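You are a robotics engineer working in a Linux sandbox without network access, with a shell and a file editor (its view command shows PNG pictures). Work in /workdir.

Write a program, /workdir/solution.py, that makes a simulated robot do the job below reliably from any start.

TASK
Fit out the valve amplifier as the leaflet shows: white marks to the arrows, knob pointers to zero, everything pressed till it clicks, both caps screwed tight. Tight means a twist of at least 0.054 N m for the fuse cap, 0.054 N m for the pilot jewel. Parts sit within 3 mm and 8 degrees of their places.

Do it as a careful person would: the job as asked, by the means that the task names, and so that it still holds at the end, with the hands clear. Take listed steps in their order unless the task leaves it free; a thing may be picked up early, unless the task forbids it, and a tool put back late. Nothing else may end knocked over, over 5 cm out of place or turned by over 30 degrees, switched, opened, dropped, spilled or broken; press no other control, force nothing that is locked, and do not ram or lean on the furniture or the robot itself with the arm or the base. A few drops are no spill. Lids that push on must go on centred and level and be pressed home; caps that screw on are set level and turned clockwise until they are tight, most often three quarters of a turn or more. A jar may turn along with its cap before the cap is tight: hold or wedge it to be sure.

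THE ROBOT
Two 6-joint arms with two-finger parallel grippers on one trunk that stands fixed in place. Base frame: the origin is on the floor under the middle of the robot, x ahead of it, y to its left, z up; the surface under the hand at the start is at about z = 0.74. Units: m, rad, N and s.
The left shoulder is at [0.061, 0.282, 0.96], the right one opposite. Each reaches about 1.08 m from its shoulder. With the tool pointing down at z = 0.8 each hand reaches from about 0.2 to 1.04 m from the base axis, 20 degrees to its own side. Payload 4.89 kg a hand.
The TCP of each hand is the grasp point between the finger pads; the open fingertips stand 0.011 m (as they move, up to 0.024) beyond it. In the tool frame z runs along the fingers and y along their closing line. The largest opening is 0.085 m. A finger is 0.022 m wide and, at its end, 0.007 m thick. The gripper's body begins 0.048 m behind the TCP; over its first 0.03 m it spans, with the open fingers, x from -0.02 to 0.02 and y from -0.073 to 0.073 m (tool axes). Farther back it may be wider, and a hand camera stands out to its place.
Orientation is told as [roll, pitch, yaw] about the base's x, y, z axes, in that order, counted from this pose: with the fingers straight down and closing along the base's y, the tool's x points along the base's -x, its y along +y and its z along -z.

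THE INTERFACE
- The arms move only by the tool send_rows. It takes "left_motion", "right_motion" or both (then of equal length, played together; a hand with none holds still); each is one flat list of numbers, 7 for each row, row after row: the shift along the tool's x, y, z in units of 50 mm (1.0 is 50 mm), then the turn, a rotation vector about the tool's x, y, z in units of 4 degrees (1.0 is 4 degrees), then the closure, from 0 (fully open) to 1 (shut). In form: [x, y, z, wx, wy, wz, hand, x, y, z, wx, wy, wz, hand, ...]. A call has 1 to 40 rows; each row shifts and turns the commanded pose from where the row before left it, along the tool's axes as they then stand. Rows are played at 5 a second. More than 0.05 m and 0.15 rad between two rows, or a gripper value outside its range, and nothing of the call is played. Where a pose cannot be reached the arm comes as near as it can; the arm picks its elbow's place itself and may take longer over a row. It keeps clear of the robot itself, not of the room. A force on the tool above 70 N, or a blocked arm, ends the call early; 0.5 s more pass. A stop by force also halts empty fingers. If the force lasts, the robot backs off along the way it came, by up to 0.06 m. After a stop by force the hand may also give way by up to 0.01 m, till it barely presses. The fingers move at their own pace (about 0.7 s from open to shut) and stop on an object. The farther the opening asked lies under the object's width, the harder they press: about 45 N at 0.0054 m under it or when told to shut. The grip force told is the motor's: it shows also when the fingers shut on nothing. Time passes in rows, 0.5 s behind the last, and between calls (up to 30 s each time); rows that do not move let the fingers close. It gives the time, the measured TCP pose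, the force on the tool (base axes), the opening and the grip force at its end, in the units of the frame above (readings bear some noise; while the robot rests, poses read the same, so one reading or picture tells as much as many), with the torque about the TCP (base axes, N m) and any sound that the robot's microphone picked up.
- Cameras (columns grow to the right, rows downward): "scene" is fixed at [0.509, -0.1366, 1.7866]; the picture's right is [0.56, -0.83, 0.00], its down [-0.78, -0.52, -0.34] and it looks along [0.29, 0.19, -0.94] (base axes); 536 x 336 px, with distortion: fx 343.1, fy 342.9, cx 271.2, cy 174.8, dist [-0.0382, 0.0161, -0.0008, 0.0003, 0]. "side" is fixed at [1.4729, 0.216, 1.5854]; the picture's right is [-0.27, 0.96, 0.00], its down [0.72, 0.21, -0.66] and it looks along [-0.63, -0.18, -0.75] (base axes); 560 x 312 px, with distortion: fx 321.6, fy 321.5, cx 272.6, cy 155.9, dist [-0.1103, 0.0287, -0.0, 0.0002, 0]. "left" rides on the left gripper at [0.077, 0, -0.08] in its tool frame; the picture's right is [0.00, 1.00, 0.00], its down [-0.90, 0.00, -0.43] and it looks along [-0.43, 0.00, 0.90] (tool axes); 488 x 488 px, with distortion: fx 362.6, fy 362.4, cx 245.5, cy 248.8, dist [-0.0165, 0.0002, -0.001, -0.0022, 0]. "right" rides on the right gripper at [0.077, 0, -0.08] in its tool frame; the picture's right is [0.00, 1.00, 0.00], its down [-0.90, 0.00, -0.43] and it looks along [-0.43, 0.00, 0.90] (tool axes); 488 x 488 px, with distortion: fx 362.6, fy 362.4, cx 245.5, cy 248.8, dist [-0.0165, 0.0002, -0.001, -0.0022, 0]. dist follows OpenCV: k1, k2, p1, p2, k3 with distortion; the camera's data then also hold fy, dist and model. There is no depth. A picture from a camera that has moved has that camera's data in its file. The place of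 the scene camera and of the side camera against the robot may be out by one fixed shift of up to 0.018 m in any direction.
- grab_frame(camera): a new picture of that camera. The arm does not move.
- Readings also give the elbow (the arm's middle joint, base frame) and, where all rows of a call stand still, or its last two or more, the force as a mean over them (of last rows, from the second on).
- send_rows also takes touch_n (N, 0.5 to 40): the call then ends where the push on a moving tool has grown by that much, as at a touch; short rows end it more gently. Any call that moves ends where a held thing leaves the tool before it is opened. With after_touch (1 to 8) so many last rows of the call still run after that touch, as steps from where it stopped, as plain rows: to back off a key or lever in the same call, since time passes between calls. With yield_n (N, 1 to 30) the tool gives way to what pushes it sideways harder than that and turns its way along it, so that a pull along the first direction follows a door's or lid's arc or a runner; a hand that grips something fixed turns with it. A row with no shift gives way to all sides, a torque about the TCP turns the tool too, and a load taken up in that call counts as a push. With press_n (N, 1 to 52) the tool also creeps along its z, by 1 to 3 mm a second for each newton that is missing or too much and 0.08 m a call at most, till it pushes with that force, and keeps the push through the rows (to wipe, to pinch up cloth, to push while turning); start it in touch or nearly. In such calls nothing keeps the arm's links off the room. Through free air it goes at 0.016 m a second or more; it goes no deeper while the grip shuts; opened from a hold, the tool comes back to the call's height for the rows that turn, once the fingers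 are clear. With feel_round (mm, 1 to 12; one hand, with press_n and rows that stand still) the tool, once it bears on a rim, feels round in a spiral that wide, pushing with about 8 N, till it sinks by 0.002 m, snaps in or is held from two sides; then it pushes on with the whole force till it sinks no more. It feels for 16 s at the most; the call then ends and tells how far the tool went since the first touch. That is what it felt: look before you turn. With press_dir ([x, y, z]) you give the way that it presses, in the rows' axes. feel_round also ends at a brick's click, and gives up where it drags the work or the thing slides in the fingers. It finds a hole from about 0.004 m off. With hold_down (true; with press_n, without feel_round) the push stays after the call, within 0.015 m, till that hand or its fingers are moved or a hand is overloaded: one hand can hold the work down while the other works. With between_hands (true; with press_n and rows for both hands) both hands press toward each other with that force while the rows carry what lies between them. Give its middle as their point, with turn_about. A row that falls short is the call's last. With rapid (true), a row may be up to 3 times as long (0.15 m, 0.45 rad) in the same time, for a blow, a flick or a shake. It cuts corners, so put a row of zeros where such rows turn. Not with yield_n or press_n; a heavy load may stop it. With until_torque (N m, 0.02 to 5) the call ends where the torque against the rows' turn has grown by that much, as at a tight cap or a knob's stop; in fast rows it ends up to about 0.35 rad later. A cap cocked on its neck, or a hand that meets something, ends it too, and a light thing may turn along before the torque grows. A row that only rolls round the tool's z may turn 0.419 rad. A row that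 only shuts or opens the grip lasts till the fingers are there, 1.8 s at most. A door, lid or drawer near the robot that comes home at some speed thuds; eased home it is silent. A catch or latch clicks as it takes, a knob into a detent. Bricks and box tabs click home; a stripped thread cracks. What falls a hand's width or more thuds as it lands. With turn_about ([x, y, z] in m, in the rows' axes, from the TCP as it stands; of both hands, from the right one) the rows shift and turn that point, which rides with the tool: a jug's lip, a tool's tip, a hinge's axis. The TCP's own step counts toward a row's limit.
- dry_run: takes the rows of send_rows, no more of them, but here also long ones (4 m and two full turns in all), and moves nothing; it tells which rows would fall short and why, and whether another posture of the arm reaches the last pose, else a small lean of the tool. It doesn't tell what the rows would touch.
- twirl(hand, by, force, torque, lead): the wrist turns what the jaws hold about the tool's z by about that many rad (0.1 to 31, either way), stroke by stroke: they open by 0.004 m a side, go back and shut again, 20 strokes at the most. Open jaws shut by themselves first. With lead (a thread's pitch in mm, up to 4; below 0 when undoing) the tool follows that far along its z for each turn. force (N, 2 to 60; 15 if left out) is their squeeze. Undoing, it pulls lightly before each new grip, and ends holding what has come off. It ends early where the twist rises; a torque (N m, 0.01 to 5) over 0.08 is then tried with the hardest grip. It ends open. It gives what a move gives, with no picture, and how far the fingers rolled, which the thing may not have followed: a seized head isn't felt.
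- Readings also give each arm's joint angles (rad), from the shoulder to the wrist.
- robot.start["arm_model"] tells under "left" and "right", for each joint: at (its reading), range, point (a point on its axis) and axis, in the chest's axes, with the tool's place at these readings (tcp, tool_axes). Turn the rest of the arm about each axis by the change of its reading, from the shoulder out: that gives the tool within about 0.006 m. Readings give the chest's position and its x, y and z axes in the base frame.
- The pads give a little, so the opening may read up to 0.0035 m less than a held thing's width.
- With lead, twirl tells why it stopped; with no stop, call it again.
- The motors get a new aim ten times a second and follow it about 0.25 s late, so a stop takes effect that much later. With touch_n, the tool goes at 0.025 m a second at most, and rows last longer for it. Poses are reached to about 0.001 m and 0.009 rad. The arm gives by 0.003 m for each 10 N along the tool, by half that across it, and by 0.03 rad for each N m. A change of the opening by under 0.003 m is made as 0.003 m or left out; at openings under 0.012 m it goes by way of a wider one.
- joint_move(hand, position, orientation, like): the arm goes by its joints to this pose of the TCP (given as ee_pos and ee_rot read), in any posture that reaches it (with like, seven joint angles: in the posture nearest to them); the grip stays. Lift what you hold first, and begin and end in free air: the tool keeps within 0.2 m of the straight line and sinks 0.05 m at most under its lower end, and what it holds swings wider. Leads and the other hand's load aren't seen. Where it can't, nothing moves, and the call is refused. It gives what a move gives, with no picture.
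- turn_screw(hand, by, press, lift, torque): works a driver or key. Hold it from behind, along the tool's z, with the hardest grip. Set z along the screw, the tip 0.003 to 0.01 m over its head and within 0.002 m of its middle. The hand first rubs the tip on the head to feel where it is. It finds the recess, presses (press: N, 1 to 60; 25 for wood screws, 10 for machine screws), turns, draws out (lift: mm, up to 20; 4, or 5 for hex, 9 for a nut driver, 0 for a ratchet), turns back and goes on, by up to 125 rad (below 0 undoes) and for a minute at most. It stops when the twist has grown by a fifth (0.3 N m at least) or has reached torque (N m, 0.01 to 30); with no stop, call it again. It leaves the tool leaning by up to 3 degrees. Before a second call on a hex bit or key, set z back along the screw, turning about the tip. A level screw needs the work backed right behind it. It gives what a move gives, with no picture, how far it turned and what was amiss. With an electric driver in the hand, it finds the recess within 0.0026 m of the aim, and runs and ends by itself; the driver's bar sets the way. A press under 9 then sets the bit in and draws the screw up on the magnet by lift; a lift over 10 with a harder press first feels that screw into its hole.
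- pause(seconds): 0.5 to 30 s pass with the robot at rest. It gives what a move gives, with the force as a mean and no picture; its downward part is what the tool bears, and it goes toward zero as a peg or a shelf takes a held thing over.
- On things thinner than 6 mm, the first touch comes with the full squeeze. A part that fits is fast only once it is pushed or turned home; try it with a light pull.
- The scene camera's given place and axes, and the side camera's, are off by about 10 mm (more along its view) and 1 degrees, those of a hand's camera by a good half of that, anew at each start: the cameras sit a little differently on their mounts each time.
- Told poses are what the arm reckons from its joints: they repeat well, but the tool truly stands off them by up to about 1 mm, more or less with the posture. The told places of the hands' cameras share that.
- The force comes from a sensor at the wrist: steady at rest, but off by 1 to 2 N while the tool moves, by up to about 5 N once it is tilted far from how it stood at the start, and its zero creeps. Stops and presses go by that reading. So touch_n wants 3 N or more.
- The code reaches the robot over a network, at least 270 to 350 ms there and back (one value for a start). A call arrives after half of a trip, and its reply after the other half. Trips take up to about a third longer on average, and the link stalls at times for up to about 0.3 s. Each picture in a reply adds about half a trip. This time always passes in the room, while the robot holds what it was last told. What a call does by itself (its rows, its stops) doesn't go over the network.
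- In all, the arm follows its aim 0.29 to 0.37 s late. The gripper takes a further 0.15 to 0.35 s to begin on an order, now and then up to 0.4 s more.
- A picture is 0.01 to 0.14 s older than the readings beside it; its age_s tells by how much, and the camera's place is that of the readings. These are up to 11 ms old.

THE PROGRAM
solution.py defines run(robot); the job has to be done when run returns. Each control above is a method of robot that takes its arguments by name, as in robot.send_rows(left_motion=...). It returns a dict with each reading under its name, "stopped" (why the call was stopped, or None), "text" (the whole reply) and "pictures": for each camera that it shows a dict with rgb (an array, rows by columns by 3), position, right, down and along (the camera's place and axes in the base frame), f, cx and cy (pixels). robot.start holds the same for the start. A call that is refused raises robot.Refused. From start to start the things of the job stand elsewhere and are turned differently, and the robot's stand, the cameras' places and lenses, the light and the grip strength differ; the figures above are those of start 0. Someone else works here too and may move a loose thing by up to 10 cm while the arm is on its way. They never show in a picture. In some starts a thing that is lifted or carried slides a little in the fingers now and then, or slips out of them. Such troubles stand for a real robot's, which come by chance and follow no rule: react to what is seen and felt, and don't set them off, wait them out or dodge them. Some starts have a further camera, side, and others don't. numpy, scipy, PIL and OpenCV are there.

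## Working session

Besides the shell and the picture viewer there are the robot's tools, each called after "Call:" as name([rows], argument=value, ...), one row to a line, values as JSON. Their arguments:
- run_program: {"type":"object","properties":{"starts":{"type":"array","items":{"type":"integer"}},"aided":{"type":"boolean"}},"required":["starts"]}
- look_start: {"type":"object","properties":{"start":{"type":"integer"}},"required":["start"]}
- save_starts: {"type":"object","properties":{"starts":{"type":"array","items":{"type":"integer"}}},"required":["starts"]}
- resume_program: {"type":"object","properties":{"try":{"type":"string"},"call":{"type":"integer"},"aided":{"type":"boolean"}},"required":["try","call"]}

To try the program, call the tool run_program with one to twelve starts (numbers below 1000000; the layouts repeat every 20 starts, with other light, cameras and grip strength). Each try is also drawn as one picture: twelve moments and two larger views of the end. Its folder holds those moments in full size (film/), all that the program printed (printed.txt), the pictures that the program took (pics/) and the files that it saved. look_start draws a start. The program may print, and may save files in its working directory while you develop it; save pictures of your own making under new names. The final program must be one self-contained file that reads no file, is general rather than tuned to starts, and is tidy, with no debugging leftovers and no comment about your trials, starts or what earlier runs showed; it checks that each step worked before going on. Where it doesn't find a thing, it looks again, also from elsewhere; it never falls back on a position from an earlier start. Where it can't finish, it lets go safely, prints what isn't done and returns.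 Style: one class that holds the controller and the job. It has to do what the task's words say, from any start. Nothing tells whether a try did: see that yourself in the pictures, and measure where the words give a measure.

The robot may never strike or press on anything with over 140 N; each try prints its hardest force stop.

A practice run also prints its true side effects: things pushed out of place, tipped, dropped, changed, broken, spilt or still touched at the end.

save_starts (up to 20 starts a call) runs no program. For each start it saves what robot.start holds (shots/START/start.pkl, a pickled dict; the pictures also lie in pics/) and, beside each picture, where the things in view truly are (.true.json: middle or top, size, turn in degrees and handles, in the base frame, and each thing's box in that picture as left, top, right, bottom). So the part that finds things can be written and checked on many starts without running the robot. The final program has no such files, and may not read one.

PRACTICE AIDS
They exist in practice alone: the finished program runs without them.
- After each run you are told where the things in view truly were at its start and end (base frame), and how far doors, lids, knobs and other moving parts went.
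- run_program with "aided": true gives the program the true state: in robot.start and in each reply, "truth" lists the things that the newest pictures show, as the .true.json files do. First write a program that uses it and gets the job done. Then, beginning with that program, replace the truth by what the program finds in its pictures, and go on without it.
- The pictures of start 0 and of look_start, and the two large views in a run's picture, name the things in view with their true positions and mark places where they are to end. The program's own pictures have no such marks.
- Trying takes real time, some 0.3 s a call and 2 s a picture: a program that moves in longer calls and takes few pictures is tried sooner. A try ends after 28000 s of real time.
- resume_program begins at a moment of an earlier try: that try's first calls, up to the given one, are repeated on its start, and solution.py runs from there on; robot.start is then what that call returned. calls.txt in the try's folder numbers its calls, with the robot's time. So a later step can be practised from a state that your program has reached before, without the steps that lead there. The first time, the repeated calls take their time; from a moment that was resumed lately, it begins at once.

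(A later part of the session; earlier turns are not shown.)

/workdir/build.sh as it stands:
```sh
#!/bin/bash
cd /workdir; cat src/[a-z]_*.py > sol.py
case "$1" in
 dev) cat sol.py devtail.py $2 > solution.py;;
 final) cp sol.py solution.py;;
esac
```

View /workdir/runs/040_start611/film.png

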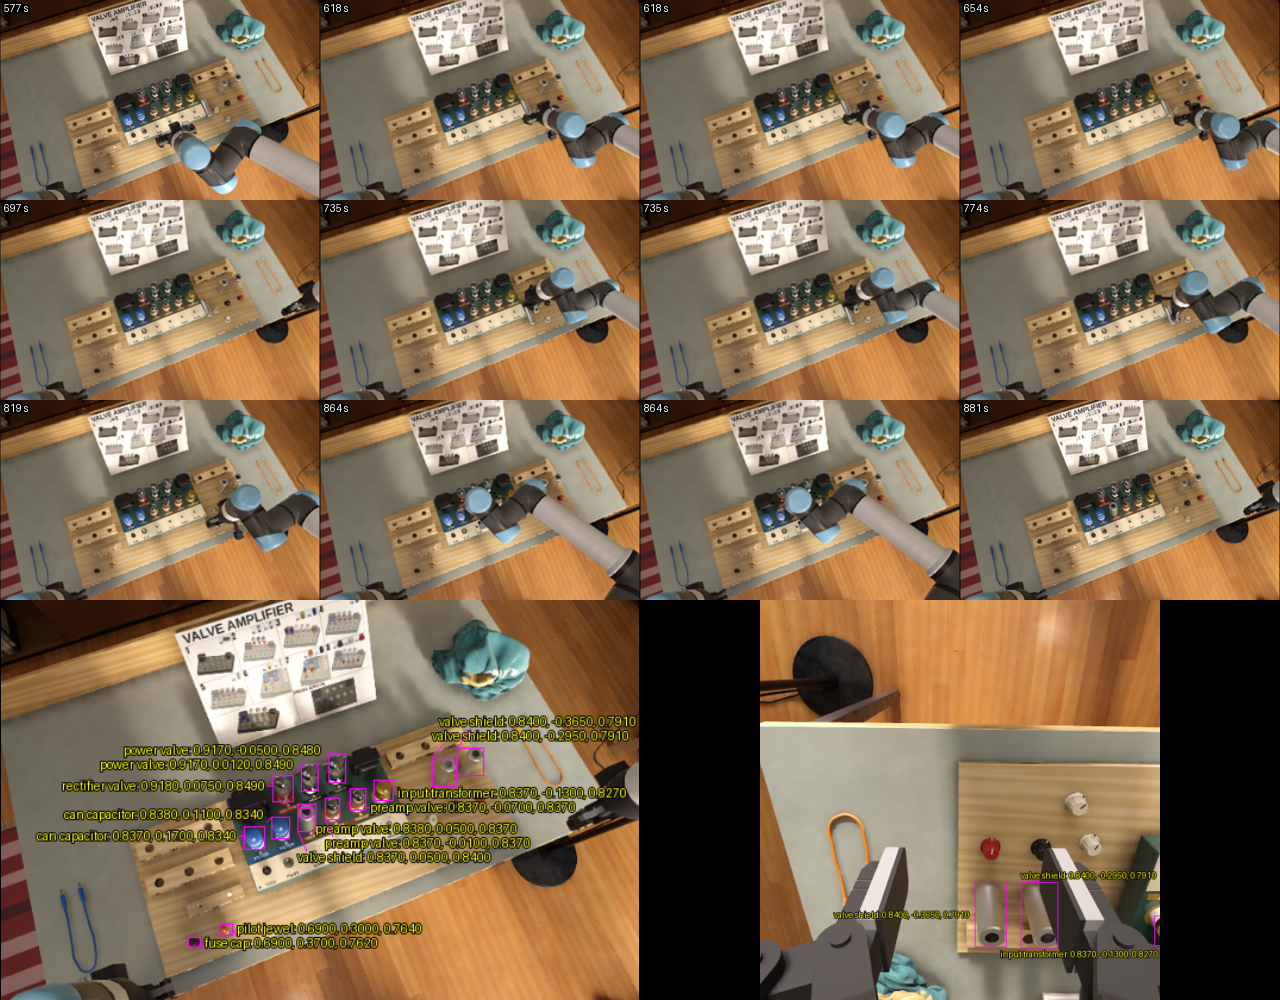

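```bash
cd /workdir && ./build.sh final && cp solution.py final_v4.py && python -c "import solution" && cat src/a_head.py
```

```text
"""Fit out the valve amplifier as its leaflet shows.

Lengths are in mm and angles in degrees; only the calls to the robot use m and rad.
"""
from collections import Counter
from functools import reduce
from itertools import product
from types import SimpleNamespace as Record

import cv2
import numpy as np
from scipy import ndimage
from scipy.optimize import least_squares
from scipy.spatial.transform import Rotation

UP = np.array([0.0, 0.0, 1.0])
TABLE = 740.0

# The robot's hand, in its tool frame.
HANDS = {"left": 1, "right": -1}
FINGERS_DOWN = np.diag([-1.0, 1.0, -1.0])
CAMERA_AT = np.array([77.0, 0.0, -80.0])
CAMERA_LOOKS = np.array([-0.43, 0.0, 0.90])
FULL_OPENING = 85.0
FINGERTIP = 24.0
WRIST_RADIUS = 70.0
ROW_SHIFT, ROW_TURN, ROWS_PER_CALL = 50.0, 4.0, 40
# Balls (x, y, z, radius) that fill the gripper with its camera, and a finger from the middle of its pad's end.
BODY = np.array([(0, y, -72, 20) for y in (-26, 0, 26)] + [(0, y, -73, 12) for y in (-55, 55)]
                + [(0, 0, -115, 42), (0, 0, -165, 45), (0, 0, -215, 55), (50, 0, -100, 20), (81, 0, -88, 22)])
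FINGER = np.array([(0, 3.6, -3.6, 3.6), (0, 6.3, -18, 6.3), (0, 9, -31, 9), (0, 16, -50, 14), (0, 33, -68, 11)]
                  + [(side * x, y, z, radius) for side in (1, -1) for x, y, z, radius in (
                      (10, 1, -1, 1), (10, 6, -1, 1), (5.5, 3.5, -3, 3), (7.4, 3.6, -8, 3.6), (7.5, 3.5, -25, 3.5),
                      (9, 7.5, -10, 2), (9, 10.5, -20, 2.5), (10, 15, -29, 3), (10, 20.5, -38, 3),
                      (8, 25.5, -51, 6.5), (14, 7.5, -44.5, 6))])

# The amplifier, in a frame on its panel: x to the rear, y to the left, z up.
PANEL_HEIGHT = 49.0
SOCKET_TOP = 14.0
BOARD, BOARD_THICKNESS = (-197, 142, -430, 430), 8.5
LEAFLET = (225, 400, -265, 265)
CHASSIS = (-103, 117, -185, 185)
FRONT_STRIP = (-103, -41, -185, 185)
TRANSFORMERS = [(50, 115, 105, 180), (55, 115, -180, -115)]
TRANSFORMER_TOP = 68.0
SOCKETS = [(0, y) for y in range(150, -151, -60)] + [(80, 55), (80, -8), (80, -70)]
SHAFTS = [(-68, y) for y in range(40, -141, -60)]
FUSE_HOLDER, PILOT = (-68, 150), (-68, 100)
POSTS = [(*place, radius, SOCKET_TOP) for radius, places in ((14.5, SOCKETS), (4, SHAFTS), (9, (FUSE_HOLDER, PILOT)))
         for place in places]
ARROW, ZERO = 180.0, 150.0
# The left hand's places (x, y, yaw, lean) for calibrating its camera on the amplifier; the right hand's mirror them.
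CALIBRATION_POSES = [(-20, 30, 100, 0), (-20, 120, 0, 0), (-20, 30, -100, 0), (-40, -50, 0, 15), (-95, 30, 0, 32)]
# The middles of the areas that are searched for parts, on the left; those on the right mirror them.
AREAS = [(-10, 100), (-20, 330)]
FURTHER_AREAS = [(-110, 130), (-110, 390), (70, 130), (70, 390), (-20, 600)]

# The leaflet's steps: the part, its place, and the height of its foot when it is home.
STEPS = [
    ("power valve", SOCKETS[8], 13.5), ("power valve", SOCKETS[7], 13.5), ("rectifier", SOCKETS[6], 13.5),
    ("input transformer", SOCKETS[5], 13.5), ("can", SOCKETS[1], 13.5), ("can", SOCKETS[0], 13.5),
    *[("preamp valve", socket, 13.5) for socket in SOCKETS[2:5]],
    *[("shield", socket, 0) for socket in SOCKETS[2:5]],
    ("bulb", PILOT, -0.5), ("fuse", FUSE_HOLDER, -0.5), ("jewel", PILOT, 4.5), ("fuse cap", FUSE_HOLDER, 10),
    *[(f"{colour} knob", shaft, 2) for colour, shaft in zip(("red", "cream", "cream", "black"), SHAFTS)],
]

# The parts are solids of revolution. Each vertex of a profile is (height over the foot, radius,
# finish of the surface from there up to the next vertex).
SPIGOT = [(-13, 0, "black"), (-13, 3.5, "black"), (0, 3.5, "black")]
PROFILES = {
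    "power valve": SPIGOT + [(0, 15, "black"), (18.5, 15, "glass"), (28, 18.4, "glass"), (74.5, 18.4, "chrome"),
                             (84.5, 15, "chrome"), (88, 7, "chrome"), (88.5, 0, None)],
    "rectifier": SPIGOT + [(0, 15.5, "red"), (18, 15.5, "glass"), (26.5, 15.8, "glass"), (48.5, 21, "glass"),
                           (61.5, 19.5, "glass"), (79.5, 15, "chrome"), (86, 11.7, "chrome"),
                           (88.5, 5, "chrome"), (88.5, 0, None)],
    "input transformer": SPIGOT + [(0, 15.3, "black"), (8, 15.3, "gold"), (8, 17, "gold"), (43.5, 17, "gold"),
                                   (45, 14, "gold"), (45, 0, None)],
    "can": SPIGOT + [(0, 15.3, "black"), (8, 15.3, "blue"), (8, 17, "blue"), (57.5, 17, "blue"),
                     (58.5, 14, "blue"), (58.5, 0, None)],
    "preamp valve": SPIGOT + [(0, 15.5, "brown"), (19, 15.5, "glass"), (19, 14.2, "glass"), (55, 14.2, "chrome"),
                              (60.5, 13, "chrome"), (64, 8, "chrome"), (65.5, 0, None)],
    "shield": [(0, 0, "black"), (0, 17, "mirror"), (0, 18.2, "mirror"), (84, 18.2, "steel"), (86, 16.5, "steel"),
               (86.2, 9, "black"), (86.2, 0, None)],
    "bulb": [(0, 0, "gold"), (0, 4.3, "gold"), (14, 4.3, "white"), (17.5, 5.3, "white"), (25.5, 5.3, "white"),
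             (30, 2.8, "white"), (30, 0, None)],
    "fuse": [(0, 0, "mirror"), (0, 3, "mirror"), (6, 3, "white"), (26.5, 3, "mirror"), (31.5, 3, "chrome"),
             (31.5, 0, None)],
    "jewel": [(0, 0, "black"), (0, 8, "mirror"), (0, 11.4, "mirror"), (12, 11.4, "orange"), (12, 10.2, "orange"),
              (23.5, 10.2, "orange"), (30, 6.1, "orange"), (30.5, 0, None)],
    "fuse cap": [(0, 0, "black"), (0, 9.3, "black"), (25, 9.3, "black"), (27, 8, "black"), (27, 0, None)],
    **{f"{colour} knob": [(0, 0, "black"), (0, 3.2, colour), (0, 13.6, colour), (3.5, 13.6, colour),
                          (5, 11.3, colour), (19, 10, colour), (21, 9, colour), (21, 0, None)]
       for colour in ("red", "cream", "black")},
}
# A finish's log brightness, red over green and green over blue; then the play in brightness and in hue.
FINISHES = {
    "black": (4.1, 0.07, 0.10, 0.45, 0.13), "blue": (4.5, -0.32, -0.43, 0.45, 0.22),
    "brown": (4.4, 0.35, 0.37, 0.50, 0.15), "chrome": (4.6, 0.05, 0.08, 0.90, 0.15),
    "cream": (5.25, 0.05, 0.12, 0.40, 0.08), "glass": (4.6, 0.10, 0.15, 0.55, 0.18),
    "gold": (4.65, 0.23, 0.68, 0.50, 0.19), "mirror": (4.9, 0.10, 0.18, 0.80, 0.22),
    "orange": (4.75, 0.55, 0.70, 0.45, 0.22), "red": (4.35, 0.78, 0.20, 0.45, 0.24),
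    "steel": (5.0, 0.03, 0.05, 0.60, 0.11), "white": (5.25, 0.03, 0.07, 0.45, 0.09),
}
# Points along a part's mark: (height, radius, half the mark's width, the surface's rise towards the top).
STRIPE = [(height, 15.3, 1.8, 0) for height in (3, 6, 9, 12, 15)]
POINTER = [(21, radius, 0.9, 90) for radius in (2, 3.4, 4.8, 6.2, 7.6, 9)]
MARKS = {
    "power valve": STRIPE, "rectifier": STRIPE, "preamp valve": STRIPE,
    "can": [(2, 15.3, 1.8, 0), (58.7, 10.3, 3, 90)], "input transformer": [(2, 15.3, 1.8, 0), (45, 10.3, 3, 90)],
    "red knob": POINTER, "cream knob": POINTER, "black knob": POINTER,
}
# How a part is taken: the TCP's height over its foot, its width there, the hand's least lean,
# the height over the board at which it waits, how deep it stands in a rack, and the push that takes it home.
HANDLING = {kind: Record(**dict(zip(("grip", "width", "lean", "level", "sunk", "push"), row))) for kind, row in {
    "power valve": (76.5, 36.9, 28, 16, 0, 22), "rectifier": (65.5, 41.5, 28, 16, 0, 22),
    "input transformer": (43.5, 34.3, 20, 16, 0, 22), "can": (55.5, 34.3, 15, 16, 0, 22),
    "preamp valve": (59.5, 28.3, 12, 16, 0, 22), "shield": (81.5, 36.4, 15, 0, 0, 22),
    "bulb": (41.5, 10.4, 0, 0, 11, 14), "fuse": (46.5, 6.4, 0, 0, 11, 10),
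    "jewel": (28.5, 21.6, 0, 0, 0, 6), "fuse cap": (31.5, 18.5, 0, 0, 0, 6),
    **{f"{colour} knob": (30.5, 21.6, 0, 0, 0, 22) for colour in ("red", "cream", "black")},
}.items()}
CAPS = ("jewel", "fuse cap")
TIGHT = 0.054
STROKE = 42.0   # caps are turned in strokes of this much to either side, which keeps the fingers off the cans
```

Call:
run_program(starts=[700,701,702,703,704,705,706,707])

```text
start 700: the program ran to its end; ended at 1309 s after 606 calls; force stops 0; side effects: none; picture: runs/041_start700/film.png
truly, at the start (base frame, m): rectifier valve middle [0.925, 0.405, 0.802], turned -75.0 degrees; power valve middle [0.925, 0.265, 0.802], turned -75.0 degrees; power valve middle [0.925, 0.335, 0.802], turned -89.0 degrees; can capacitor middle [0.84, 0.265, 0.787], turned -101.0 degrees; can capacitor middle [0.84, 0.405, 0.787], turned -112.0 degrees; input transformer middle [0.84, 0.335, 0.78], turned -96.0 degrees; preamp valve middle [0.925, -0.225, 0.791], turned -95.0 degrees; preamp valve middle [0.925, -0.295, 0.791], turned -113.0 degrees; preamp valve middle [0.925, -0.365, 0.791], turned -113.0 degrees; valve shield middle [0.84, -0.225, 0.791], turned -90.0 degrees; valve shield middle [0.84, -0.295, 0.791], turned -90.0 degrees; valve shield middle [0.84, -0.365, 0.791], turned -90.0 degrees; pilot bulb middle [0.758, 0.265, 0.763], turned -90.0 degrees; fuse cap middle [0.69, 0.37, 0.762], turned -90.0 degrees; pilot jewel middle [0.69, 0.3, 0.764], turned -90.0 degrees; red pointer knob middle [0.76, -0.365, 0.759], turned -65.0 degrees
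truly, at the end (base frame, m): rectifier valve middle [0.917, 0.075, 0.848], turned -91.0 degrees; power valve middle [0.918, -0.05, 0.849], turned -90.0 degrees; power valve middle [0.917, 0.012, 0.848], turned -90.0 degrees; can capacitor middle [0.836, 0.11, 0.833], turned -91.0 degrees; can capacitor middle [0.837, 0.17, 0.833], turned -91.0 degrees; input transformer middle [0.837, -0.13, 0.827], turned -90.0 degrees; preamp valve middle [0.837, 0.05, 0.837], turned -88.0 degrees; preamp valve middle [0.839, -0.01, 0.838], turned -90.0 degrees; preamp valve middle [0.837, -0.07, 0.837], turned -86.0 degrees; valve shield middle [0.837, 0.05, 0.84], turned -90.0 degrees; valve shield middle [0.837, -0.01, 0.84], turned -90.0 degrees; valve shield middle [0.837, -0.07, 0.84], turned -92.0 degrees; fuse cap middle [0.769, 0.169, 0.821], turned -90.0 degrees; pilot jewel middle [0.769, 0.119, 0.817], turned -90.0 degrees; red pointer knob middle [0.769, 0.059, 0.81], turned -90.0 degrees; cream pointer knob middle [0.769, -0.001, 0.81], turned -91.0 degrees
The amplifier is fitted out.

start 701: the program ran to its end; ended at 1298 s after 598 calls; force stops 0; side effects: none; picture: runs/041_start701/film.png
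truly, at the start (base frame, m): mains fuse middle [0.758, 0.335, 0.765], turned -90.0 degrees; rectifier valve middle [0.925, 0.405, 0.802], turned -75.0 degrees; power valve middle [0.925, 0.265, 0.802], turned -75.0 degrees; power valve middle [0.925, 0.335, 0.802], turned -89.0 degrees; can capacitor middle [0.84, 0.265, 0.787], turned -101.0 degrees; can capacitor middle [0.84, 0.405, 0.787], turned -112.0 degrees; input transformer middle [0.84, 0.335, 0.78], turned -96.0 degrees; preamp valve middle [0.925, -0.225, 0.791], turned -95.0 degrees; preamp valve middle [0.925, -0.295, 0.791], turned -113.0 degrees; preamp valve middle [0.925, -0.365, 0.791], turned -113.0 degrees; valve shield middle [0.84, -0.225, 0.791], turned -90.0 degrees; valve shield middle [0.84, -0.295, 0.791], turned -90.0 degrees; valve shield middle [0.84, -0.365, 0.791], turned -90.0 degrees; pilot bulb middle [0.758, 0.265, 0.763], turned -90.0 degrees; fuse cap middle [0.69, 0.37, 0.762], turned -90.0 degrees; pilot jewel middle [0.69, 0.3, 0.764], turned -90.0 degrees
truly, at the end (base frame, m): rectifier valve middle [0.917, 0.075, 0.848], turned -91.0 degrees; power valve middle [0.918, -0.05, 0.848], turned -90.0 degrees; power valve middle [0.918, 0.012, 0.848], turned -90.0 degrees; can capacitor middle [0.837, 0.11, 0.833], turned -91.0 degrees; can capacitor middle [0.838, 0.17, 0.833], turned -90.0 degrees; input transformer middle [0.837, -0.13, 0.827], turned -91.0 degrees; preamp valve middle [0.838, 0.05, 0.838], turned -90.0 degrees; preamp valve middle [0.838, -0.01, 0.838], turned -89.0 degrees; preamp valve middle [0.838, -0.07, 0.837], turned -90.0 degrees; valve shield middle [0.837, 0.05, 0.84], turned -90.0 degrees; valve shield middle [0.837, -0.01, 0.84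], turned -90.0 degrees; valve shield middle [0.837, -0.07, 0.84], turned -91.0 degrees; fuse cap middle [0.769, 0.17, 0.821], turned -89.0 degrees; pilot jewel middle [0.769, 0.12, 0.817], turned -90.0 degrees; red pointer knob middle [0.769, 0.06, 0.81], turned -91.0 degrees; cream pointer knob middle [0.769, 0.0, 0.81], turned -89.0 degrees
The amplifier is fitted out.

start 702: the program ran to its end; ended at 1692 s after 785 calls; force stops 0; side effects: none; picture: runs/041_start702/film.png
truly, at the start (base frame, m): mains fuse middle [0.758, 0.335, 0.765], turned -90.0 degrees; rectifier valve middle [0.925, 0.405, 0.802], turned -75.0 degrees; power valve middle [0.925, 0.265, 0.802], turned -75.0 degrees; power valve middle [0.925, 0.335, 0.802], turned -89.0 degrees; can capacitor middle [0.84, 0.265, 0.787], turned -101.0 degrees; can capacitor middle [0.84, 0.405, 0.787], turned -112.0 degrees; input transformer middle [0.84, 0.335, 0.78], turned -96.0 degrees; preamp valve middle [0.925, -0.225, 0.791], turned -95.0 degrees; preamp valve middle [0.925, -0.295, 0.791], turned -113.0 degrees; preamp valve middle [0.925, -0.365, 0.791], turned -113.0 degrees; valve shield middle [0.84, -0.225, 0.791], turned -90.0 degrees; valve shield middle [0.84, -0.295, 0.791], turned -90.0 degrees; valve shield middle [0.84, -0.365, 0.791], turned -90.0 degrees; pilot bulb middle [0.758, 0.265, 0.763], turned -90.0 degrees; fuse cap middle [0.69, 0.37, 0.762], turned -90.0 degrees; pilot jewel middle [0.69, 0.3, 0.764], turned -90.0 degrees
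truly, at the end (base frame, m): rectifier valve middle [0.917, 0.075, 0.848], turned -91.0 degrees; power valve middle [0.918, -0.05, 0.849], turned -90.0 degrees; power valve middle [0.917, 0.012, 0.849], turned -90.0 degrees; can capacitor middle [0.837, 0.11, 0.833], turned -91.0 degrees; can capacitor middle [0.838, 0.17, 0.835], turned -93.0 degrees; input transformer middle [0.837, -0.13, 0.827], turned -89.0 degrees; preamp valve middle [0.838, 0.05, 0.837], turned -90.0 degrees; preamp valve middle [0.837, -0.01, 0.837], turned -88.0 degrees; preamp valve middle [0.837, -0.07, 0.837], turned -89.0 degrees; valve shield middle [0.837, 0.05, 0.84], turned -92.0 degrees; valve shield middle [0.837, -0.01, 0.84], turned -90.0 degrees; valve shield middle [0.837, -0.07, 0.84], turned -153.0 degrees; fuse cap middle [0.769, 0.17, 0.821], turned -90.0 degrees; pilot jewel middle [0.769, 0.12, 0.817], turned -90.0 degrees; red pointer knob middle [0.769, 0.06, 0.81], turned -91.0 degrees; cream pointer knob middle [0.769, 0.0, 0.81], turned -89.0 degrees
Setback: the shield slipped out of the fingers.
Setback: the black knob is no longer where it was.
The amplifier is fitted out.

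start 703: the program ran to its end; ended at 1302 s after 624 calls; force stops 0; side effects: none; picture: runs/041_start703/film.png
truly, at the start (base frame, m): mains fuse middle [0.758, 0.335, 0.765], turned -90.0 degrees; rectifier valve middle [0.925, 0.405, 0.802], turned -75.0 degrees; power valve middle [0.925, 0.265, 0.802], turned -75.0 degrees; power valve middle [0.925, 0.335, 0.802], turned -89.0 degrees; can capacitor middle [0.84, 0.265, 0.787], turned -101.0 degrees; can capacitor middle [0.84, 0.405, 0.787], turned -112.0 degrees; input transformer middle [0.84, 0.335, 0.78], turned -96.0 degrees; preamp valve middle [0.925, -0.225, 0.791], turned -95.0 degrees; preamp valve middle [0.925, -0.295, 0.791], turned -113.0 degrees; preamp valve middle [0.925, -0.365, 0.791], turned -113.0 degrees; valve shield middle [0.84, -0.225, 0.791], turned -90.0 degrees; valve shield middle [0.84, -0.295, 0.791], turned -90.0 degrees; valve shield middle [0.84, -0.365, 0.791], turned -90.0 degrees; pilot bulb middle [0.758, 0.265, 0.763], turned -90.0 degrees; fuse cap middle [0.69, 0.37, 0.762], turned -90.0 degrees; pilot jewel middle [0.69, 0.3, 0.764], turned -90.0 degrees
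truly, at the end (base frame, m): rectifier valve middle [0.917, 0.075, 0.848], turned -90.0 degrees; power valve middle [0.918, -0.05, 0.849], turned -90.0 degrees; power valve middle [0.917, 0.012, 0.848], turned -89.0 degrees; can capacitor middle [0.838, 0.11, 0.833], turned -90.0 degrees; can capacitor middle [0.838, 0.17, 0.834], turned -88.0 degrees; input transformer middle [0.837, -0.13, 0.827], turned -89.0 degrees; preamp valve middle [0.838, 0.05, 0.838], turned -90.0 degrees; preamp valve middle [0.836, -0.011, 0.838], turned -82.0 degrees; preamp valve middle [0.838, -0.07, 0.837], turned -90.0 degrees; valve shield middle [0.837, 0.05, 0.84], turned -90.0 degrees; valve shield middle [0.837, -0.01, 0.84], turned -90.0 degrees; valve shield middle [0.837, -0.07, 0.84], turned -90.0 degrees; fuse cap middle [0.769, 0.17, 0.821], turned -90.0 degrees; pilot jewel middle [0.769, 0.12, 0.817], turned -87.0 degrees; red pointer knob middle [0.769, 0.06, 0.81], turned -90.0 degrees; cream pointer knob middle [0.769, 0.0, 0.81], turned -90.0 degrees
The amplifier is fitted out.

start 704: the program ran to its end; ended at 1261 s after 589 calls; force stops 0; side effects: none; picture: runs/041_start704/film.png
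truly, at the start (base frame, m): mains fuse middle [0.758, 0.335, 0.765], turned -90.0 degrees; rectifier valve middle [0.925, 0.405, 0.802], turned -75.0 degrees; power valve middle [0.925, 0.265, 0.802], turned -75.0 degrees; power valve middle [0.925, 0.335, 0.802], turned -89.0 degrees; can capacitor middle [0.84, 0.265, 0.787], turned -101.0 degrees; can capacitor middle [0.84, 0.405, 0.787], turned -112.0 degrees; input transformer middle [0.84, 0.335, 0.78], turned -96.0 degrees; preamp valve middle [0.925, -0.225, 0.791], turned -95.0 degrees; preamp valve middle [0.925, -0.295, 0.791], turned -113.0 degrees; preamp valve middle [0.925, -0.365, 0.791], turned -113.0 degrees; valve shield middle [0.84, -0.225, 0.791], turned -90.0 degrees; valve shield middle [0.84, -0.295, 0.791], turned -90.0 degrees; valve shield middle [0.84, -0.365, 0.791], turned -90.0 degrees; pilot bulb middle [0.758, 0.265, 0.763], turned -90.0 degrees; fuse cap middle [0.69, 0.37, 0.762], turned -90.0 degrees; pilot jewel middle [0.69, 0.3, 0.764], turned -90.0 degrees
truly, at the end (base frame, m): rectifier valve middle [0.917, 0.075, 0.848], turned -91.0 degrees; power valve middle [0.917, -0.05, 0.848], turned -90.0 degrees; power valve middle [0.917, 0.012, 0.849], turned -90.0 degrees; can capacitor middle [0.837, 0.11, 0.833], turned -91.0 degrees; can capacitor middle [0.837, 0.17, 0.833], turned -91.0 degrees; input transformer middle [0.837, -0.13, 0.827], turned -91.0 degrees; preamp valve middle [0.838, 0.05, 0.837], turned -89.0 degrees; preamp valve middle [0.836, -0.01, 0.837], turned -89.0 degrees; preamp valve middle [0.837, -0.07, 0.837], turned -89.0 degrees; valve shield middle [0.837, 0.05, 0.84], turned -90.0 degrees; valve shield middle [0.837, -0.01, 0.84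], turned -90.0 degrees; valve shield middle [0.837, -0.07, 0.84], turned -90.0 degrees; fuse cap middle [0.769, 0.17, 0.821], turned -90.0 degrees; pilot jewel middle [0.769, 0.12, 0.817], turned -90.0 degrees; red pointer knob middle [0.769, 0.06, 0.81], turned -91.0 degrees; cream pointer knob middle [0.769, 0.0, 0.81], turned -90.0 degrees
The amplifier is fitted out.

start 705: the program ran to its end; ended at 1428 s after 658 calls; force stops 0; side effects: none; picture: runs/041_start705/film.png
truly, at the start (base frame, m): mains fuse middle [0.758, 0.335, 0.765], turned -90.0 degrees; rectifier valve middle [0.925, 0.405, 0.802], turned -75.0 degrees; power valve middle [0.925, 0.265, 0.802], turned -75.0 degrees; power valve middle [0.925, 0.335, 0.802], turned -89.0 degrees; can capacitor middle [0.84, 0.265, 0.787], turned -101.0 degrees; can capacitor middle [0.84, 0.405, 0.787], turned -112.0 degrees; input transformer middle [0.84, 0.335, 0.78], turned -96.0 degrees; preamp valve middle [0.925, -0.225, 0.791], turned -95.0 degrees; preamp valve middle [0.925, -0.295, 0.791], turned -113.0 degrees; preamp valve middle [0.925, -0.365, 0.791], turned -113.0 degrees; valve shield middle [0.84, -0.225, 0.791], turned -90.0 degrees; valve shield middle [0.84, -0.295, 0.791], turned -90.0 degrees; valve shield middle [0.84, -0.365, 0.791], turned -90.0 degrees; pilot bulb middle [0.758, 0.265, 0.763], turned -90.0 degrees; fuse cap middle [0.69, 0.37, 0.762], turned -90.0 degrees; pilot jewel middle [0.69, 0.3, 0.764], turned -90.0 degrees
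truly, at the end (base frame, m): rectifier valve middle [0.918, 0.075, 0.849], turned -90.0 degrees; power valve middle [0.916, -0.05, 0.848], turned -91.0 degrees; power valve middle [0.917, 0.012, 0.848], turned -91.0 degrees; can capacitor middle [0.837, 0.11, 0.834], turned -92.0 degrees; can capacitor middle [0.837, 0.17, 0.833], turned -90.0 degrees; input transformer middle [0.837, -0.13, 0.827], turned -93.0 degrees; preamp valve middle [0.837, 0.05, 0.837], turned -88.0 degrees; preamp valve middle [0.836, -0.01, 0.837], turned -89.0 degrees; preamp valve middle [0.837, -0.07, 0.837], turned -89.0 degrees; valve shield middle [0.837, 0.05, 0.84], turned -90.0 degrees; valve shield middle [0.837, -0.01, 0.84], turned -90.0 degrees; valve shield middle [0.837, -0.07, 0.84], turned -90.0 degrees; fuse cap middle [0.769, 0.17, 0.821], turned -90.0 degrees; pilot jewel middle [0.769, 0.12, 0.817], turned -87.0 degrees; red pointer knob middle [0.769, 0.06, 0.81], turned -90.0 degrees; cream pointer knob middle [0.769, 0.0, 0.81], turned -91.0 degrees
Setback: the jewel is no longer where it was.
The amplifier is fitted out.

start 706: the program ran to its end; ended at 1545 s after 751 calls; force stops 0; side effects: none; picture: runs/041_start706/film.png
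truly, at the start (base frame, m): mains fuse middle [0.758, 0.335, 0.765], turned -90.0 degrees; rectifier valve middle [0.925, 0.405, 0.802], turned -75.0 degrees; power valve middle [0.925, 0.265, 0.802], turned -75.0 degrees; power valve middle [0.925, 0.335, 0.802], turned -89.0 degrees; can capacitor middle [0.84, 0.265, 0.787], turned -101.0 degrees; can capacitor middle [0.84, 0.405, 0.787], turned -112.0 degrees; input transformer middle [0.84, 0.335, 0.78], turned -96.0 degrees; preamp valve middle [0.925, -0.225, 0.791], turned -95.0 degrees; preamp valve middle [0.925, -0.295, 0.791], turned -113.0 degrees; preamp valve middle [0.925, -0.365, 0.791], turned -113.0 degrees; valve shield middle [0.84, -0.225, 0.791], turned -90.0 degrees; valve shield middle [0.84, -0.295, 0.791], turned -90.0 degrees; valve shield middle [0.84, -0.365, 0.791], turned -90.0 degrees; pilot bulb middle [0.758, 0.265, 0.763], turned -90.0 degrees; fuse cap middle [0.69, 0.37, 0.762], turned -90.0 degrees; pilot jewel middle [0.69, 0.3, 0.764], turned -90.0 degrees
truly, at the end (base frame, m): rectifier valve middle [0.917, 0.075, 0.848], turned -90.0 degrees; power valve middle [0.918, -0.05, 0.849], turned -89.0 degrees; power valve middle [0.918, 0.012, 0.849], turned -89.0 degrees; can capacitor middle [0.838, 0.11, 0.834], turned -90.0 degrees; can capacitor middle [0.839, 0.17, 0.835], turned -92.0 degrees; input transformer middle [0.837, -0.13, 0.827], turned -89.0 degrees; preamp valve middle [0.837, 0.05, 0.837], turned -89.0 degrees; preamp valve middle [0.838, -0.01, 0.837], turned -90.0 degrees; preamp valve middle [0.837, -0.07, 0.837], turned -90.0 degrees; valve shield middle [0.837, 0.05, 0.84], turned -91.0 degrees; valve shield middle [0.837, -0.01, 0.84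], turned -92.0 degrees; valve shield middle [0.837, -0.07, 0.84], turned -90.0 degrees; pilot bulb middle [0.769, 0.12, 0.812], turned -90.0 degrees; fuse cap middle [0.769, 0.17, 0.821], turned -105.0 degrees; pilot jewel middle [0.769, 0.12, 0.817], turned -105.0 degrees; red pointer knob middle [0.769, 0.06, 0.81], turned -90.0 degrees
Setback: the power valve slipped out of the fingers.
Setback: the red knob is no longer where it was.
The amplifier is fitted out.

start 707: the program ran to its end; ended at 1575 s after 735 calls; force stops 0; side effects: none; picture: runs/041_start707/film.png
truly, at the start (base frame, m): mains fuse middle [0.758, 0.335, 0.765], turned -90.0 degrees; rectifier valve middle [0.925, 0.405, 0.802], turned -75.0 degrees; power valve middle [0.925, 0.265, 0.802], turned -75.0 degrees; power valve middle [0.925, 0.335, 0.802], turned -89.0 degrees; can capacitor middle [0.84, 0.265, 0.787], turned -101.0 degrees; can capacitor middle [0.84, 0.405, 0.787], turned -112.0 degrees; input transformer middle [0.84, 0.335, 0.78], turned -96.0 degrees; preamp valve middle [0.925, -0.225, 0.791], turned -95.0 degrees; preamp valve middle [0.925, -0.295, 0.791], turned -113.0 degrees; preamp valve middle [0.925, -0.365, 0.791], turned -113.0 degrees; valve shield middle [0.84, -0.225, 0.791], turned -90.0 degrees; valve shield middle [0.84, -0.295, 0.791], turned -90.0 degrees; valve shield middle [0.84, -0.365, 0.791], turned -90.0 degrees; pilot bulb middle [0.758, 0.265, 0.763], turned -90.0 degrees; fuse cap middle [0.69, 0.37, 0.762], turned -90.0 degrees; pilot jewel middle [0.69, 0.3, 0.764], turned -90.0 degrees
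truly, at the end (base frame, m): rectifier valve middle [0.917, 0.075, 0.848], turned -90.0 degrees; power valve middle [0.917, -0.05, 0.848], turned -91.0 degrees; power valve middle [0.915, 0.011, 0.849], turned -89.0 degrees; can capacitor middle [0.837, 0.11, 0.833], turned -91.0 degrees; can capacitor middle [0.837, 0.169, 0.833], turned -90.0 degrees; input transformer middle [0.837, -0.131, 0.827], turned -88.0 degrees; preamp valve middle [0.838, 0.05, 0.837], turned -87.0 degrees; preamp valve middle [0.838, -0.01, 0.837], turned -87.0 degrees; preamp valve middle [0.837, -0.07, 0.837], turned -89.0 degrees; valve shield middle [0.837, 0.049, 0.84], turned -91.0 degrees; valve shield middle [0.837, -0.011, 0.84], turned -91.0 degrees; valve shield middle [0.837, -0.071, 0.84], turned -90.0 degrees; fuse cap middle [0.769, 0.169, 0.821], turned -90.0 degrees; pilot jewel middle [0.769, 0.119, 0.817], turned -90.0 degrees; red pointer knob middle [0.769, 0.059, 0.81], turned -91.0 degrees; cream pointer knob middle [0.769, -0.001, 0.81], turned -91.0 degrees
Setback: the red knob slipped out of the fingers.
Setback: the black knob is no longer where it was.
The amplifier is fitted out.
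```

```bash
cd /workdir && cmp solution.py final_v4.py && cat fin.py && OMP_NUM_THREADS=1 python fin.py 041 700 701 702 703 704 705 706 707; ls runs/041_start703 | head -20
```

```text
# plan views of what the truth lists leave out: fin.py run starts...
from dv import *
import sys,glob,json
def load(f):
    c=json.load(open(f)); c['rgb']=cv2.imread(f[:-4]+'png')[...,::-1]; return make_view(c)
def plan(v,c,half=24,ppm=3.2):
    t=(np.arange(-half*ppm,half*ppm)+0.5)/ppm
    X=np.array(c,float)+np.stack(np.broadcast_arrays(-t[:,None],-t[None],0.),-1)
    return rgb(sample(v.image,project(v,X))).copy()
rows=[]
for s in sys.argv[2:]:
    fs=sorted(glob.glob(f'runs/{sys.argv[1]}_start{s}/pics/*_[lr]*.json'),key=lambda f:int(f.split('/')[-1].split('_')[0]))
    cams=[json.load(open(f)) for f in fs]; ims=[]; txt=[]
    for kind,y,z,top in (('bulb',120,797,30),('fuse',170,797,31),('cream knob',-60,799.6,21),('black knob',-120,799.6,21)):
        # the last picture taken with the fingers straight over this seat
        over=[i for i,c in enumerate(cams) if np.linalg.norm((np.array(c['position'])*1000+(80*np.array([.43,.9])-77*np.array([.9,-.43])*-1*0)@np.zeros((2,3))+ 77*(0.9*np.array(c['down'])+0.43*np.array(c['along']))+80*(-0.43*np.array(c['down'])+0.9*np.array(c['along']))-(769,y,0))[:2])<7]
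        runs=[i for i in over if i+1 not in over]; i=runs[-1] if 'knob' in kind else runs[-2] if len(runs)>1 else runs[-1]
        v=load(fs[i]); p=Record(kind=kind,foot=np.array([769,y,z],float),axis=UP,sunk=0,mark=None)
        fit=fit_part(p,[v],np.diag([3,3,0.2])); fit=fit_part(fit,[v],np.diag([3,3,0.2]))
        im=plan(v,fit.foot+(top if 'knob' in kind else 15)*UP)
        if 'knob' in kind:
            g=cv2.GaussianBlur(np.float32(im).mean(2),None,1)*(-1 if 'cream' in kind else 1); n0=len(g)//2
            hat=cv2.morphologyEx(g,cv2.MORPH_TOPHAT,np.ones((13,13),np.uint8)); win=hat[n0-12:n0+26,n0-32:n0+10]
            r0,c0=np.unravel_index(cv2.blur(win,(5,5)).argmax(),win.shape)+np.array([n0-12,n0-32]); lab,_=ndimage.label(hat>0.55*hat[r0,c0])
            P=np.argwhere(lab==lab[r0,c0]); e=np.linalg.svd(P-P.mean(0))[2][0]; txt.append(f"{kind} {bearing(e)%180:.0f} (n={len(P)})")
            d=heading(150.); n=len(im)/2
            cv2.line(im,(int(n-d[1]*45),int(n-d[0]*45)),(int(n-d[1]*70),int(n-d[0]*70)),(255,0,255),1,cv2.LINE_AA)
        cv2.putText(im,f'{s} {kind}',(2,11),0,0.4,(255,0,255),1); ims.append(im)
    print(s,*txt); rows.append(row(ims))
show(grid(rows,2))
700 cream knob 150 (n=106) black knob 148 (n=152)
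701 cream knob 150 (n=129) black knob 150 (n=149)
702 cream knob 149 (n=108) black knob 149 (n=161)
703 cream knob 149 (n=137) black knob 150 (n=150)
704 cream knob 150 (n=137) black knob 148 (n=199)
705 cream knob 150 (n=173) black knob 149 (n=195)
706 cream knob 151 (n=161) black knob 151 (n=175)
707 cream knob 150 (n=156) black knob 149 (n=224)
calls.txt
film
film.png
pics
printed.txt
solution.py
```

```bash
cd /workdir && cat src/c_parts.py
```

```text
# ---------------------------------------------------------------- parts in pictures

def fingertip(width):
    """How far the fingertips stand beyond the TCP at this opening."""
    return FINGERTIP - 57 + np.sqrt(57 ** 2 - (width / 2 - 5) ** 2)


def hide(view, points):
    """Strike the solid that these points span out of the view."""
    hull = cv2.convexHull(np.int32(project(view, points).clip(-999, 1999)))
    cv2.fillConvexPoly(view.free, hull, 0)
    cv2.polylines(view.free, [hull], True, 0, 3)
    view.maps = {}


def hide_fingers(view, tcp, tool, width):
    tip = fingertip(width)
    for side in (1, -1):
        corners = [(x, side * (width / 2 + y), z) for x in (-11.5, 11.5)
                   for y, z in ((-0.5, tip + 1), (8.5, tip + 1), (-0.5, -48), (45, -48))]
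        hide(view, tcp + np.array(corners) @ tool.T)


def hide_part(view, part):
    ring = heading(np.arange(0, 360, 30))[:, :2] @ crosswise(part.axis)
    hide(view, np.vstack([part.foot + max(height, part.sunk) * part.axis + radius * ring
                          for height, radius, _ in PROFILES[part.kind]]))


def edge_field(view, blur):
    """The direction of the edge at each pixel, as a doubled angle; its length nears 1 with the contrast."""
    if blur not in view.maps:
        smooth = cv2.GaussianBlur(view.image, None, 0.8)
        du, dv = cv2.Sobel(smooth, -1, 1, 0, scale=1 / 8), cv2.Sobel(smooth, -1, 0, 1, scale=1 / 8)
        contrast = np.sqrt((du * du + dv * dv).mean(2)) + 1e-4
        field = np.dstack([(dv * dv - du * du).mean(2), -2 * (du * dv).mean(2)])
        field = field / (contrast * (contrast + 0.04))[..., None] - (0 if view.stale is None else view.stale)
        field *= view.free[..., None]
        view.maps[blur] = cv2.GaussianBlur(field, None, blur) if blur else field
    return view.maps[blur]


def discount(view, earlier):
    """If one of the earlier views was taken from the same place, let only the edges count that it didn't show."""
    for old in earlier:
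        if np.linalg.norm(old.origin - view.origin) < 5 and np.allclose(old.axes, view.axes, atol=0.03):
            rows, columns = np.indices(view.free.shape)
            rays = np.dstack([(np.dstack([columns, rows]) - view.centre) / view.focal, np.ones_like(rows)])
            view.stale, view.maps = sample(edge_field(old, 0), project(old, view.origin + 300 * rays @ view.axes.T)), {}
    return view.stale is not None


def line_field(view, spread):
    """The strongest short line within `spread` pixels: a picture for each of 12 directions, one under another."""
    if ("lines", spread) not in view.maps:
        pages, disc = [], cv2.getStructuringElement(cv2.MORPH_ELLIPSE, (2 * spread + 1,) * 2)
        for angle in np.arange(0, 180, 15):
            stroke = np.zeros((9, 9), np.float32)
            columns, rows, _ = np.int32(np.round(4 + np.outer(heading(angle), np.linspace(-4, 4, 17))))
            np.add.at(stroke, (rows, columns), 1 / 17)
            along = edge_field(view, 0) @ np.float32(heading(2 * angle)[:2])
            pages.append(cv2.dilate(cv2.filter2D(along, -1, stroke), disc))
        view.maps["lines", spread] = np.uint8(255 * np.vstack(pages).clip(0, 1))
    return view.maps["lines", spread]


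def finish_field(view, finish):
    """How much each pixel looks like this finish, from 0 to 1."""
    if finish not in view.maps:
        red, green, blue = cv2.split(cv2.GaussianBlur(view.image, None, 0.8))
        bright, warm, yellow, bright_play, hue_play = FINISHES[finish]
        misfit = (((red + green + blue) / 3 - bright) / bright_play) ** 2 \
            + ((red - green - warm) ** 2 + (green - blue - yellow) ** 2) / hue_play ** 2
        view.maps[finish] = np.exp(-misfit / 2) * view.free
    return view.maps[finish]


def appearance(part, view, density):
    """What shows of a part from this view: points of its outline and points on its surface.

    The points are offsets from its foot; `density` of them go round it.
    """
    profile, foot, axis = PROFILES[part.kind], part.foot, part.axis
    heights, radii = np.array([vertex[:2] for vertex in profile], float).T
    finishes = [vertex[2] for vertex in profile]
    spacing = (heights.max() + 2 * radii.max()) * 2 / density
    eye = view.origin - foot
    near = unit(eye - (eye @ axis) * axis)
    frame = np.array([near, np.cross(axis, near), axis])
    eye = frame @ eye
    normals = unit(np.column_stack([np.diff(heights), -np.diff(radii)]))

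    def facing(face, points):
        outward = unit(points * [1, 1, 0]) * normals[face, 0] + UP * normals[face, 1]
        return (outward * unit(eye - points)).sum(-1)

    def ring(height, radius, step):
        angles = np.linspace(-180, 180, 2 * int(np.pi * radius / step) + 4, endpoint=False)
        return radius * heading(angles) + height * UP, heading(angles + 90)

    def shows(points):
        rays = points[:, None] + unit(eye - points)[:, None] * np.geomspace(1, 90, 14)[:, None]
        inside = np.hypot(rays[..., 0], rays[..., 1]) < np.interp(rays[..., 2], heights, radii, 0, 0) - 0.4
        return ~inside.any(1) & (points[:, 2] >= part.sunk)

    edges, tangents, skin, skin_finish = [], [], [], []
    if part.sunk > 0:
        hole, along = ring(part.sunk, np.interp(part.sunk, heights, radii) + 0.5, spacing)
        edges, tangents = [hole], [along]
    for face in range(len(normals)):
        if face:
            points, along = ring(heights[face], radii[face], spacing)
            below, above = facing(face - 1, points) > 0, facing(face, points) > 0
            seen = (below | above) if finishes[face] != finishes[face - 1] else (below != above)
            edges.append(points[seen])
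            tangents.append(along[seen])
        rise, flare = heights[face + 1] - heights[face], radii[face + 1] - radii[face]
        count = int(np.hypot(rise, flare) / spacing + 0.5)
        for k, share in enumerate((np.arange(count) + 0.5) / max(count, 1)):
            height, radius = heights[face] + share * rise, radii[face] + share * flare
            limb = (radius + flare * (eye[2] - height) / rise) / eye[0] if rise > 0 else 9
            if abs(limb) < 1:
                out = heading(np.degrees(np.arccos(limb)) * np.array([1, -1]))
                edges.append(radius * out + height * UP)
                tangents.append(flare * out + rise * UP)
            if k % 2 == count // 2 % 2:
                points = ring(height, radius, 2 * spacing)[0]
                skin.append(points[facing(face, points) > 0.35])
                skin_finish += [finishes[face]] * len(skin[-1])
    edges, tangents, skin = (np.concatenate(v) for v in (edges, tangents, skin))
    edges, tangents = edges[shows(edges)], tangents[shows(edges)]
    flank = np.sign(edges[:, 1]) * (abs(edges[:, 1]) > abs(edges[:, 0]))
    edges, tangents = edges @ frame, tangents @ frame
    du, dv = unit(project(view, foot + edges + 0.1 * unit(tangents)) - project(view, foot + edges)).T
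    return Record(edges=edges, directions=np.column_stack([du * du - dv * dv, 2 * du * dv]),
                  flanks=np.float32(flank[:, None] == (-1, 0, 1)),
                  skin=skin[shows(skin)] @ frame, finishes=np.array(skin_finish)[shows(skin)])


def blend(values, counts):
    """The geometric mean of each row, in which values that rest on few points count less."""
    weights = np.sqrt(counts) + 1e-3
    return np.exp((np.log(values) * weights).sum(1) / weights.sum(1))


def likeness(part, shifts, views, blur=0, density=60):
    """How well the views show this part at each of these shifts: by outline and colour, 0 to 1."""
    edge, edge_weight, colour = 0, 0, {}
    for view in views:
        look = appearance(part, view, density)
        feet = part.foot + shifts[:, None]
        pixels = project(view, feet + look.edges)
        edge = edge + (sample(edge_field(view, blur), pixels) * look.directions).sum(2) @ look.flanks
        edge_weight = edge_weight + sample(view.free, pixels) @ look.flanks
        for finish in set(look.finishes):
            pixels = project(view, feet + look.skin[look.finishes == finish])
            colour[finish] = colour.get(finish, 0) + np.array(
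                [sample(finish_field(view, finish), pixels).sum(1), sample(view.free, pixels).sum(1)])
    alike, seen = np.array(list(colour.values())).transpose(1, 2, 0)
    return blend((edge / (edge_weight + 0.03 * density)).clip(0.02), edge_weight) \
        * blend(alike / (seen + 1e-3) + 0.08, seen)


def moved(part, **changes):
    return Record(**{**vars(part), **changes})


def fit_part(part, views, shifts, tilts=np.zeros((0, 3))):
    """Draw the part onto its edges in the views; the vectors `shifts` and `tilts` tell how far it may be off."""
    freedom = np.vstack([np.pad(shifts, ((0, 0), (0, 3))), np.pad(np.radians(tilts), ((0, 0), (3, 0)))])
    half = PROFILES[part.kind][-1][0] / 2
    random = np.random.default_rng(0)
    best, fit = np.zeros(len(freedom)), moved(part)
    for blur, size in ((1.5, 0.8), (1.5, 0.4), (0, 0.25), (0, 0.12), (0, 0.06), (0, 0.03)):
        steps = size * random.normal(size=(250, len(freedom)))
        steps[0] = 0
        shift, spin = np.hsplit(steps @ freedom, 2)
        scores = -0.004 * ((best + steps) ** 2).sum(1)
        for view in views:
            look = appearance(fit, view, 90)
            points = fit.foot + look.edges + shift[:, None] + np.cross(spin[:, None], look.edges - half * fit.axis)
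            edges = sample(edge_field(view, blur), project(view, points)) * look.directions
            scores += edges.sum((1, 2)) / max(len(look.edges), 1) / len(views)
        best = best + steps[scores.argmax()]
        shift, spin = np.split(best @ freedom, 2)
        fit.axis = unit(part.axis + np.cross(spin, part.axis))
        fit.foot = part.foot + shift + half * (part.axis - fit.axis)
    fit.score = likeness(fit, np.zeros((1, 3)), views)[0]
    return fit


def fit_freely(part, views, slack=1.5):
    sides = crosswise(part.axis)
    return fit_part(part, views, slack * np.vstack([sides, 2 * part.axis]), 100 * slack / extent(part.kind)[1] * sides)


def search_part(guesses, views, reach, count):
    """The `count` likeliest poses within `reach` (x, y) of any of the guesses, the best first."""
    cell, cells = 2.5, 28
    steps = cell * (np.arange(cells) - (cells - 1) / 2)
    shifts = np.stack(np.broadcast_arrays(steps[:, None], steps, 0.0), -1).reshape(-1, 3)
    tiles = [cell * cells * (np.arange(n) - (n - 1) / 2) for n in np.ceil(2 * np.array(reach) / cell / cells)]
    hits = []
    for guess in guesses:
        for tile in (moved(guess, foot=guess.foot + (x, y, 0)) for x in tiles[0] for y in tiles[1]):
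            scores = likeness(tile, shifts, views, 1.5, 30)
            for _ in range(2):
                best = scores.argmax()
                hits.append(moved(tile, foot=tile.foot + shifts[best], score=scores[best]))
                scores[np.linalg.norm(shifts - shifts[best], axis=1) < 15] = -1
    chosen = []
    for hit in sorted(hits, key=lambda hit: -hit.score):
        if len(chosen) < count and all(np.linalg.norm(hit.foot - other.foot) > 12 for other in chosen):
            chosen.append(hit)
    return sorted((fit_part(hit, views, np.diag([2.5, 2.5, 1.5])) for hit in chosen), key=lambda fit: -fit.score)


def rough_likeness(kind, poses, views, spread):
    """A quick log score of many poses (middle and axis, a row each), by the part's flanks, ends and colours."""
    levels, widths, finishes = zip(*PROFILES[kind])
    heights = levels[-1] * (np.arange(5) + 0.5) / 5
    radii = np.interp(heights, levels, widths)
    finishes = [finishes[k - 1] for k in np.searchsorted(levels, heights)]
    middle, axis = np.hsplit(poses, 2)
    edge, colour, seen = 0, 0, 0.7
    for view in views:
        sight, centre, page = unit(middle - view.origin), project(view, middle), len(view.free)
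        along = project(view, middle + axis) - centre
        across = project(view, middle + unit(np.cross(axis, sight))) - centre
        slant = (axis * sight).sum(1, keepdims=True)
        bulge = unit(along) * np.linalg.norm(across, axis=1, keepdims=True) * slant
        spine, flanks = centre + np.multiply.outer(heights - levels[-1] / 2, along), np.multiply.outer(radii, across)
        foot, top = (along * levels[-1] / 2 + bulge * np.sign(slant) * r for r in (radii[0], 0.8 * radii[-1]))
        direction, shown = np.round(bearing(across.T) / 15), sample(view.free, spine).mean(0)
        lines = [(spine + flanks, 6), (spine - flanks, 6), ((centre - foot)[None], 0), ((centre + top)[None], 0)]
        places = [pixels.clip(0, page - 1) + np.outer((direction + k) % 12, (0, page)) for pixels, k in lines]
        edge = edge + shown * np.array([sample(line_field(view, spread), pixels).mean(0) for pixels in places])
        colour = colour + np.array([sample(finish_field(view, finish), pixels + radius * bulge)
                                    for finish, pixels, radius in zip(finishes, spine, radii)])
        seen = seen + shown
    return (0.35, 0.35, 0.15, 0.15) @ np.log(edge / seen / 255 + 0.05) + 0.6 * np.log(colour / seen + 0.08).mean(0)


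def search_fallen(kind, poses, views, possible):
    """Sift and refine these guesses at a part that may lie any way; gives the likeliest poses, the best first."""
    random = np.random.default_rng(0)
    high = extent(kind)[1]
    scores = np.concatenate([rough_likeness(kind, batch, views, 3) for batch in np.array_split(poses, 40)])
    poses = poses[np.argsort(-scores)[:len(poses) // 50]]
    poses = poses[possible(poses)][:len(poses) // 6]
    for spread, size in ((3, 4), (3, 3), (1, 2), (1, 1.5), (1, 1), (1, 0.6)):
        tries = poses + size * random.normal(size=(30, *poses.shape)) * np.repeat((1, 2 / high), 3)
        tries[0], tries[1:, :, 3:] = poses, unit(tries[1:, :, 3:])
        scores = rough_likeness(kind, tries.reshape(-1, 6), views, spread).reshape(30, -1)
        poses = tries[scores.argmax(0), np.arange(len(poses))][np.argsort(-scores.max(0))]
        poses = poses[possible(poses)]
    fits = []
    while len(poses) and len(fits) < 20:
        middle, axis = np.split(poses[0], 2)
        poses = poses[(np.linalg.norm(poses[:, :3] - middle, axis=1) > 10) | (abs(poses[:, 3:] @ axis) < 0.9)]
        fits += [fit_freely(Record(kind=kind, foot=middle - high / 2 * way, axis=way, sunk=0, mark=None), views)
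                 for way in (axis, -axis)]
    return sorted(fits, key=lambda fit: -fit.score)


def read_mark(part, views):
    """The way that the part's mark points, or None if it doesn't show.

    A pointer is read by the run of its line, which may lie a little to either side.
    """
    height, radius, half, rise = np.array(MARKS[part.kind], float).T[..., None]
    angles, plane = np.arange(0.0, 360.0), crosswise(part.axis)
    out = (heading(angles)[:, :2] @ plane)[:, None]
    beside = np.cross(part.axis, out)
    play = np.linspace(-1.8, 1.8, 13) if MARKS[part.kind] is POINTER else [0]
    points = part.foot + height * part.axis + radius * out + np.multiply.outer(play, beside)
    normals = np.cos(np.radians(rise)) * out + np.sin(np.radians(rise)) * part.axis
    total, weight = 0, 0.5
    for view in views:
        light = view.image.min(2) * (-1 if part.kind == "cream knob" else 1)
        pixels = project(view, points + np.multiply.outer((-2.2, -1.4, -0.6, 0, 0.6, 1.4, 2.2), half * beside[None]))
        across = sample(light, pixels)
        contrast = across[2:5].mean(0) - np.maximum(across[:2].mean(0), across[5:].mean(0))
        seen = ((normals * unit(view.origin - points)).sum(-1) > 0.2) * sample(view.free, pixels).min(0)
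        total, weight = total + (contrast.clip(0) * seen).sum(2).max(0), weight + seen.sum(2).max(0)
    strength = total / weight
    near = wrap(angles - strength.argmax())
    crest = (strength - 0.6 * strength.max()).clip(0) * (abs(near) < 25)
    return heading(strength.argmax() + crest @ near / crest.sum())[:2] @ plane if strength.max() > 0.2 else None
```

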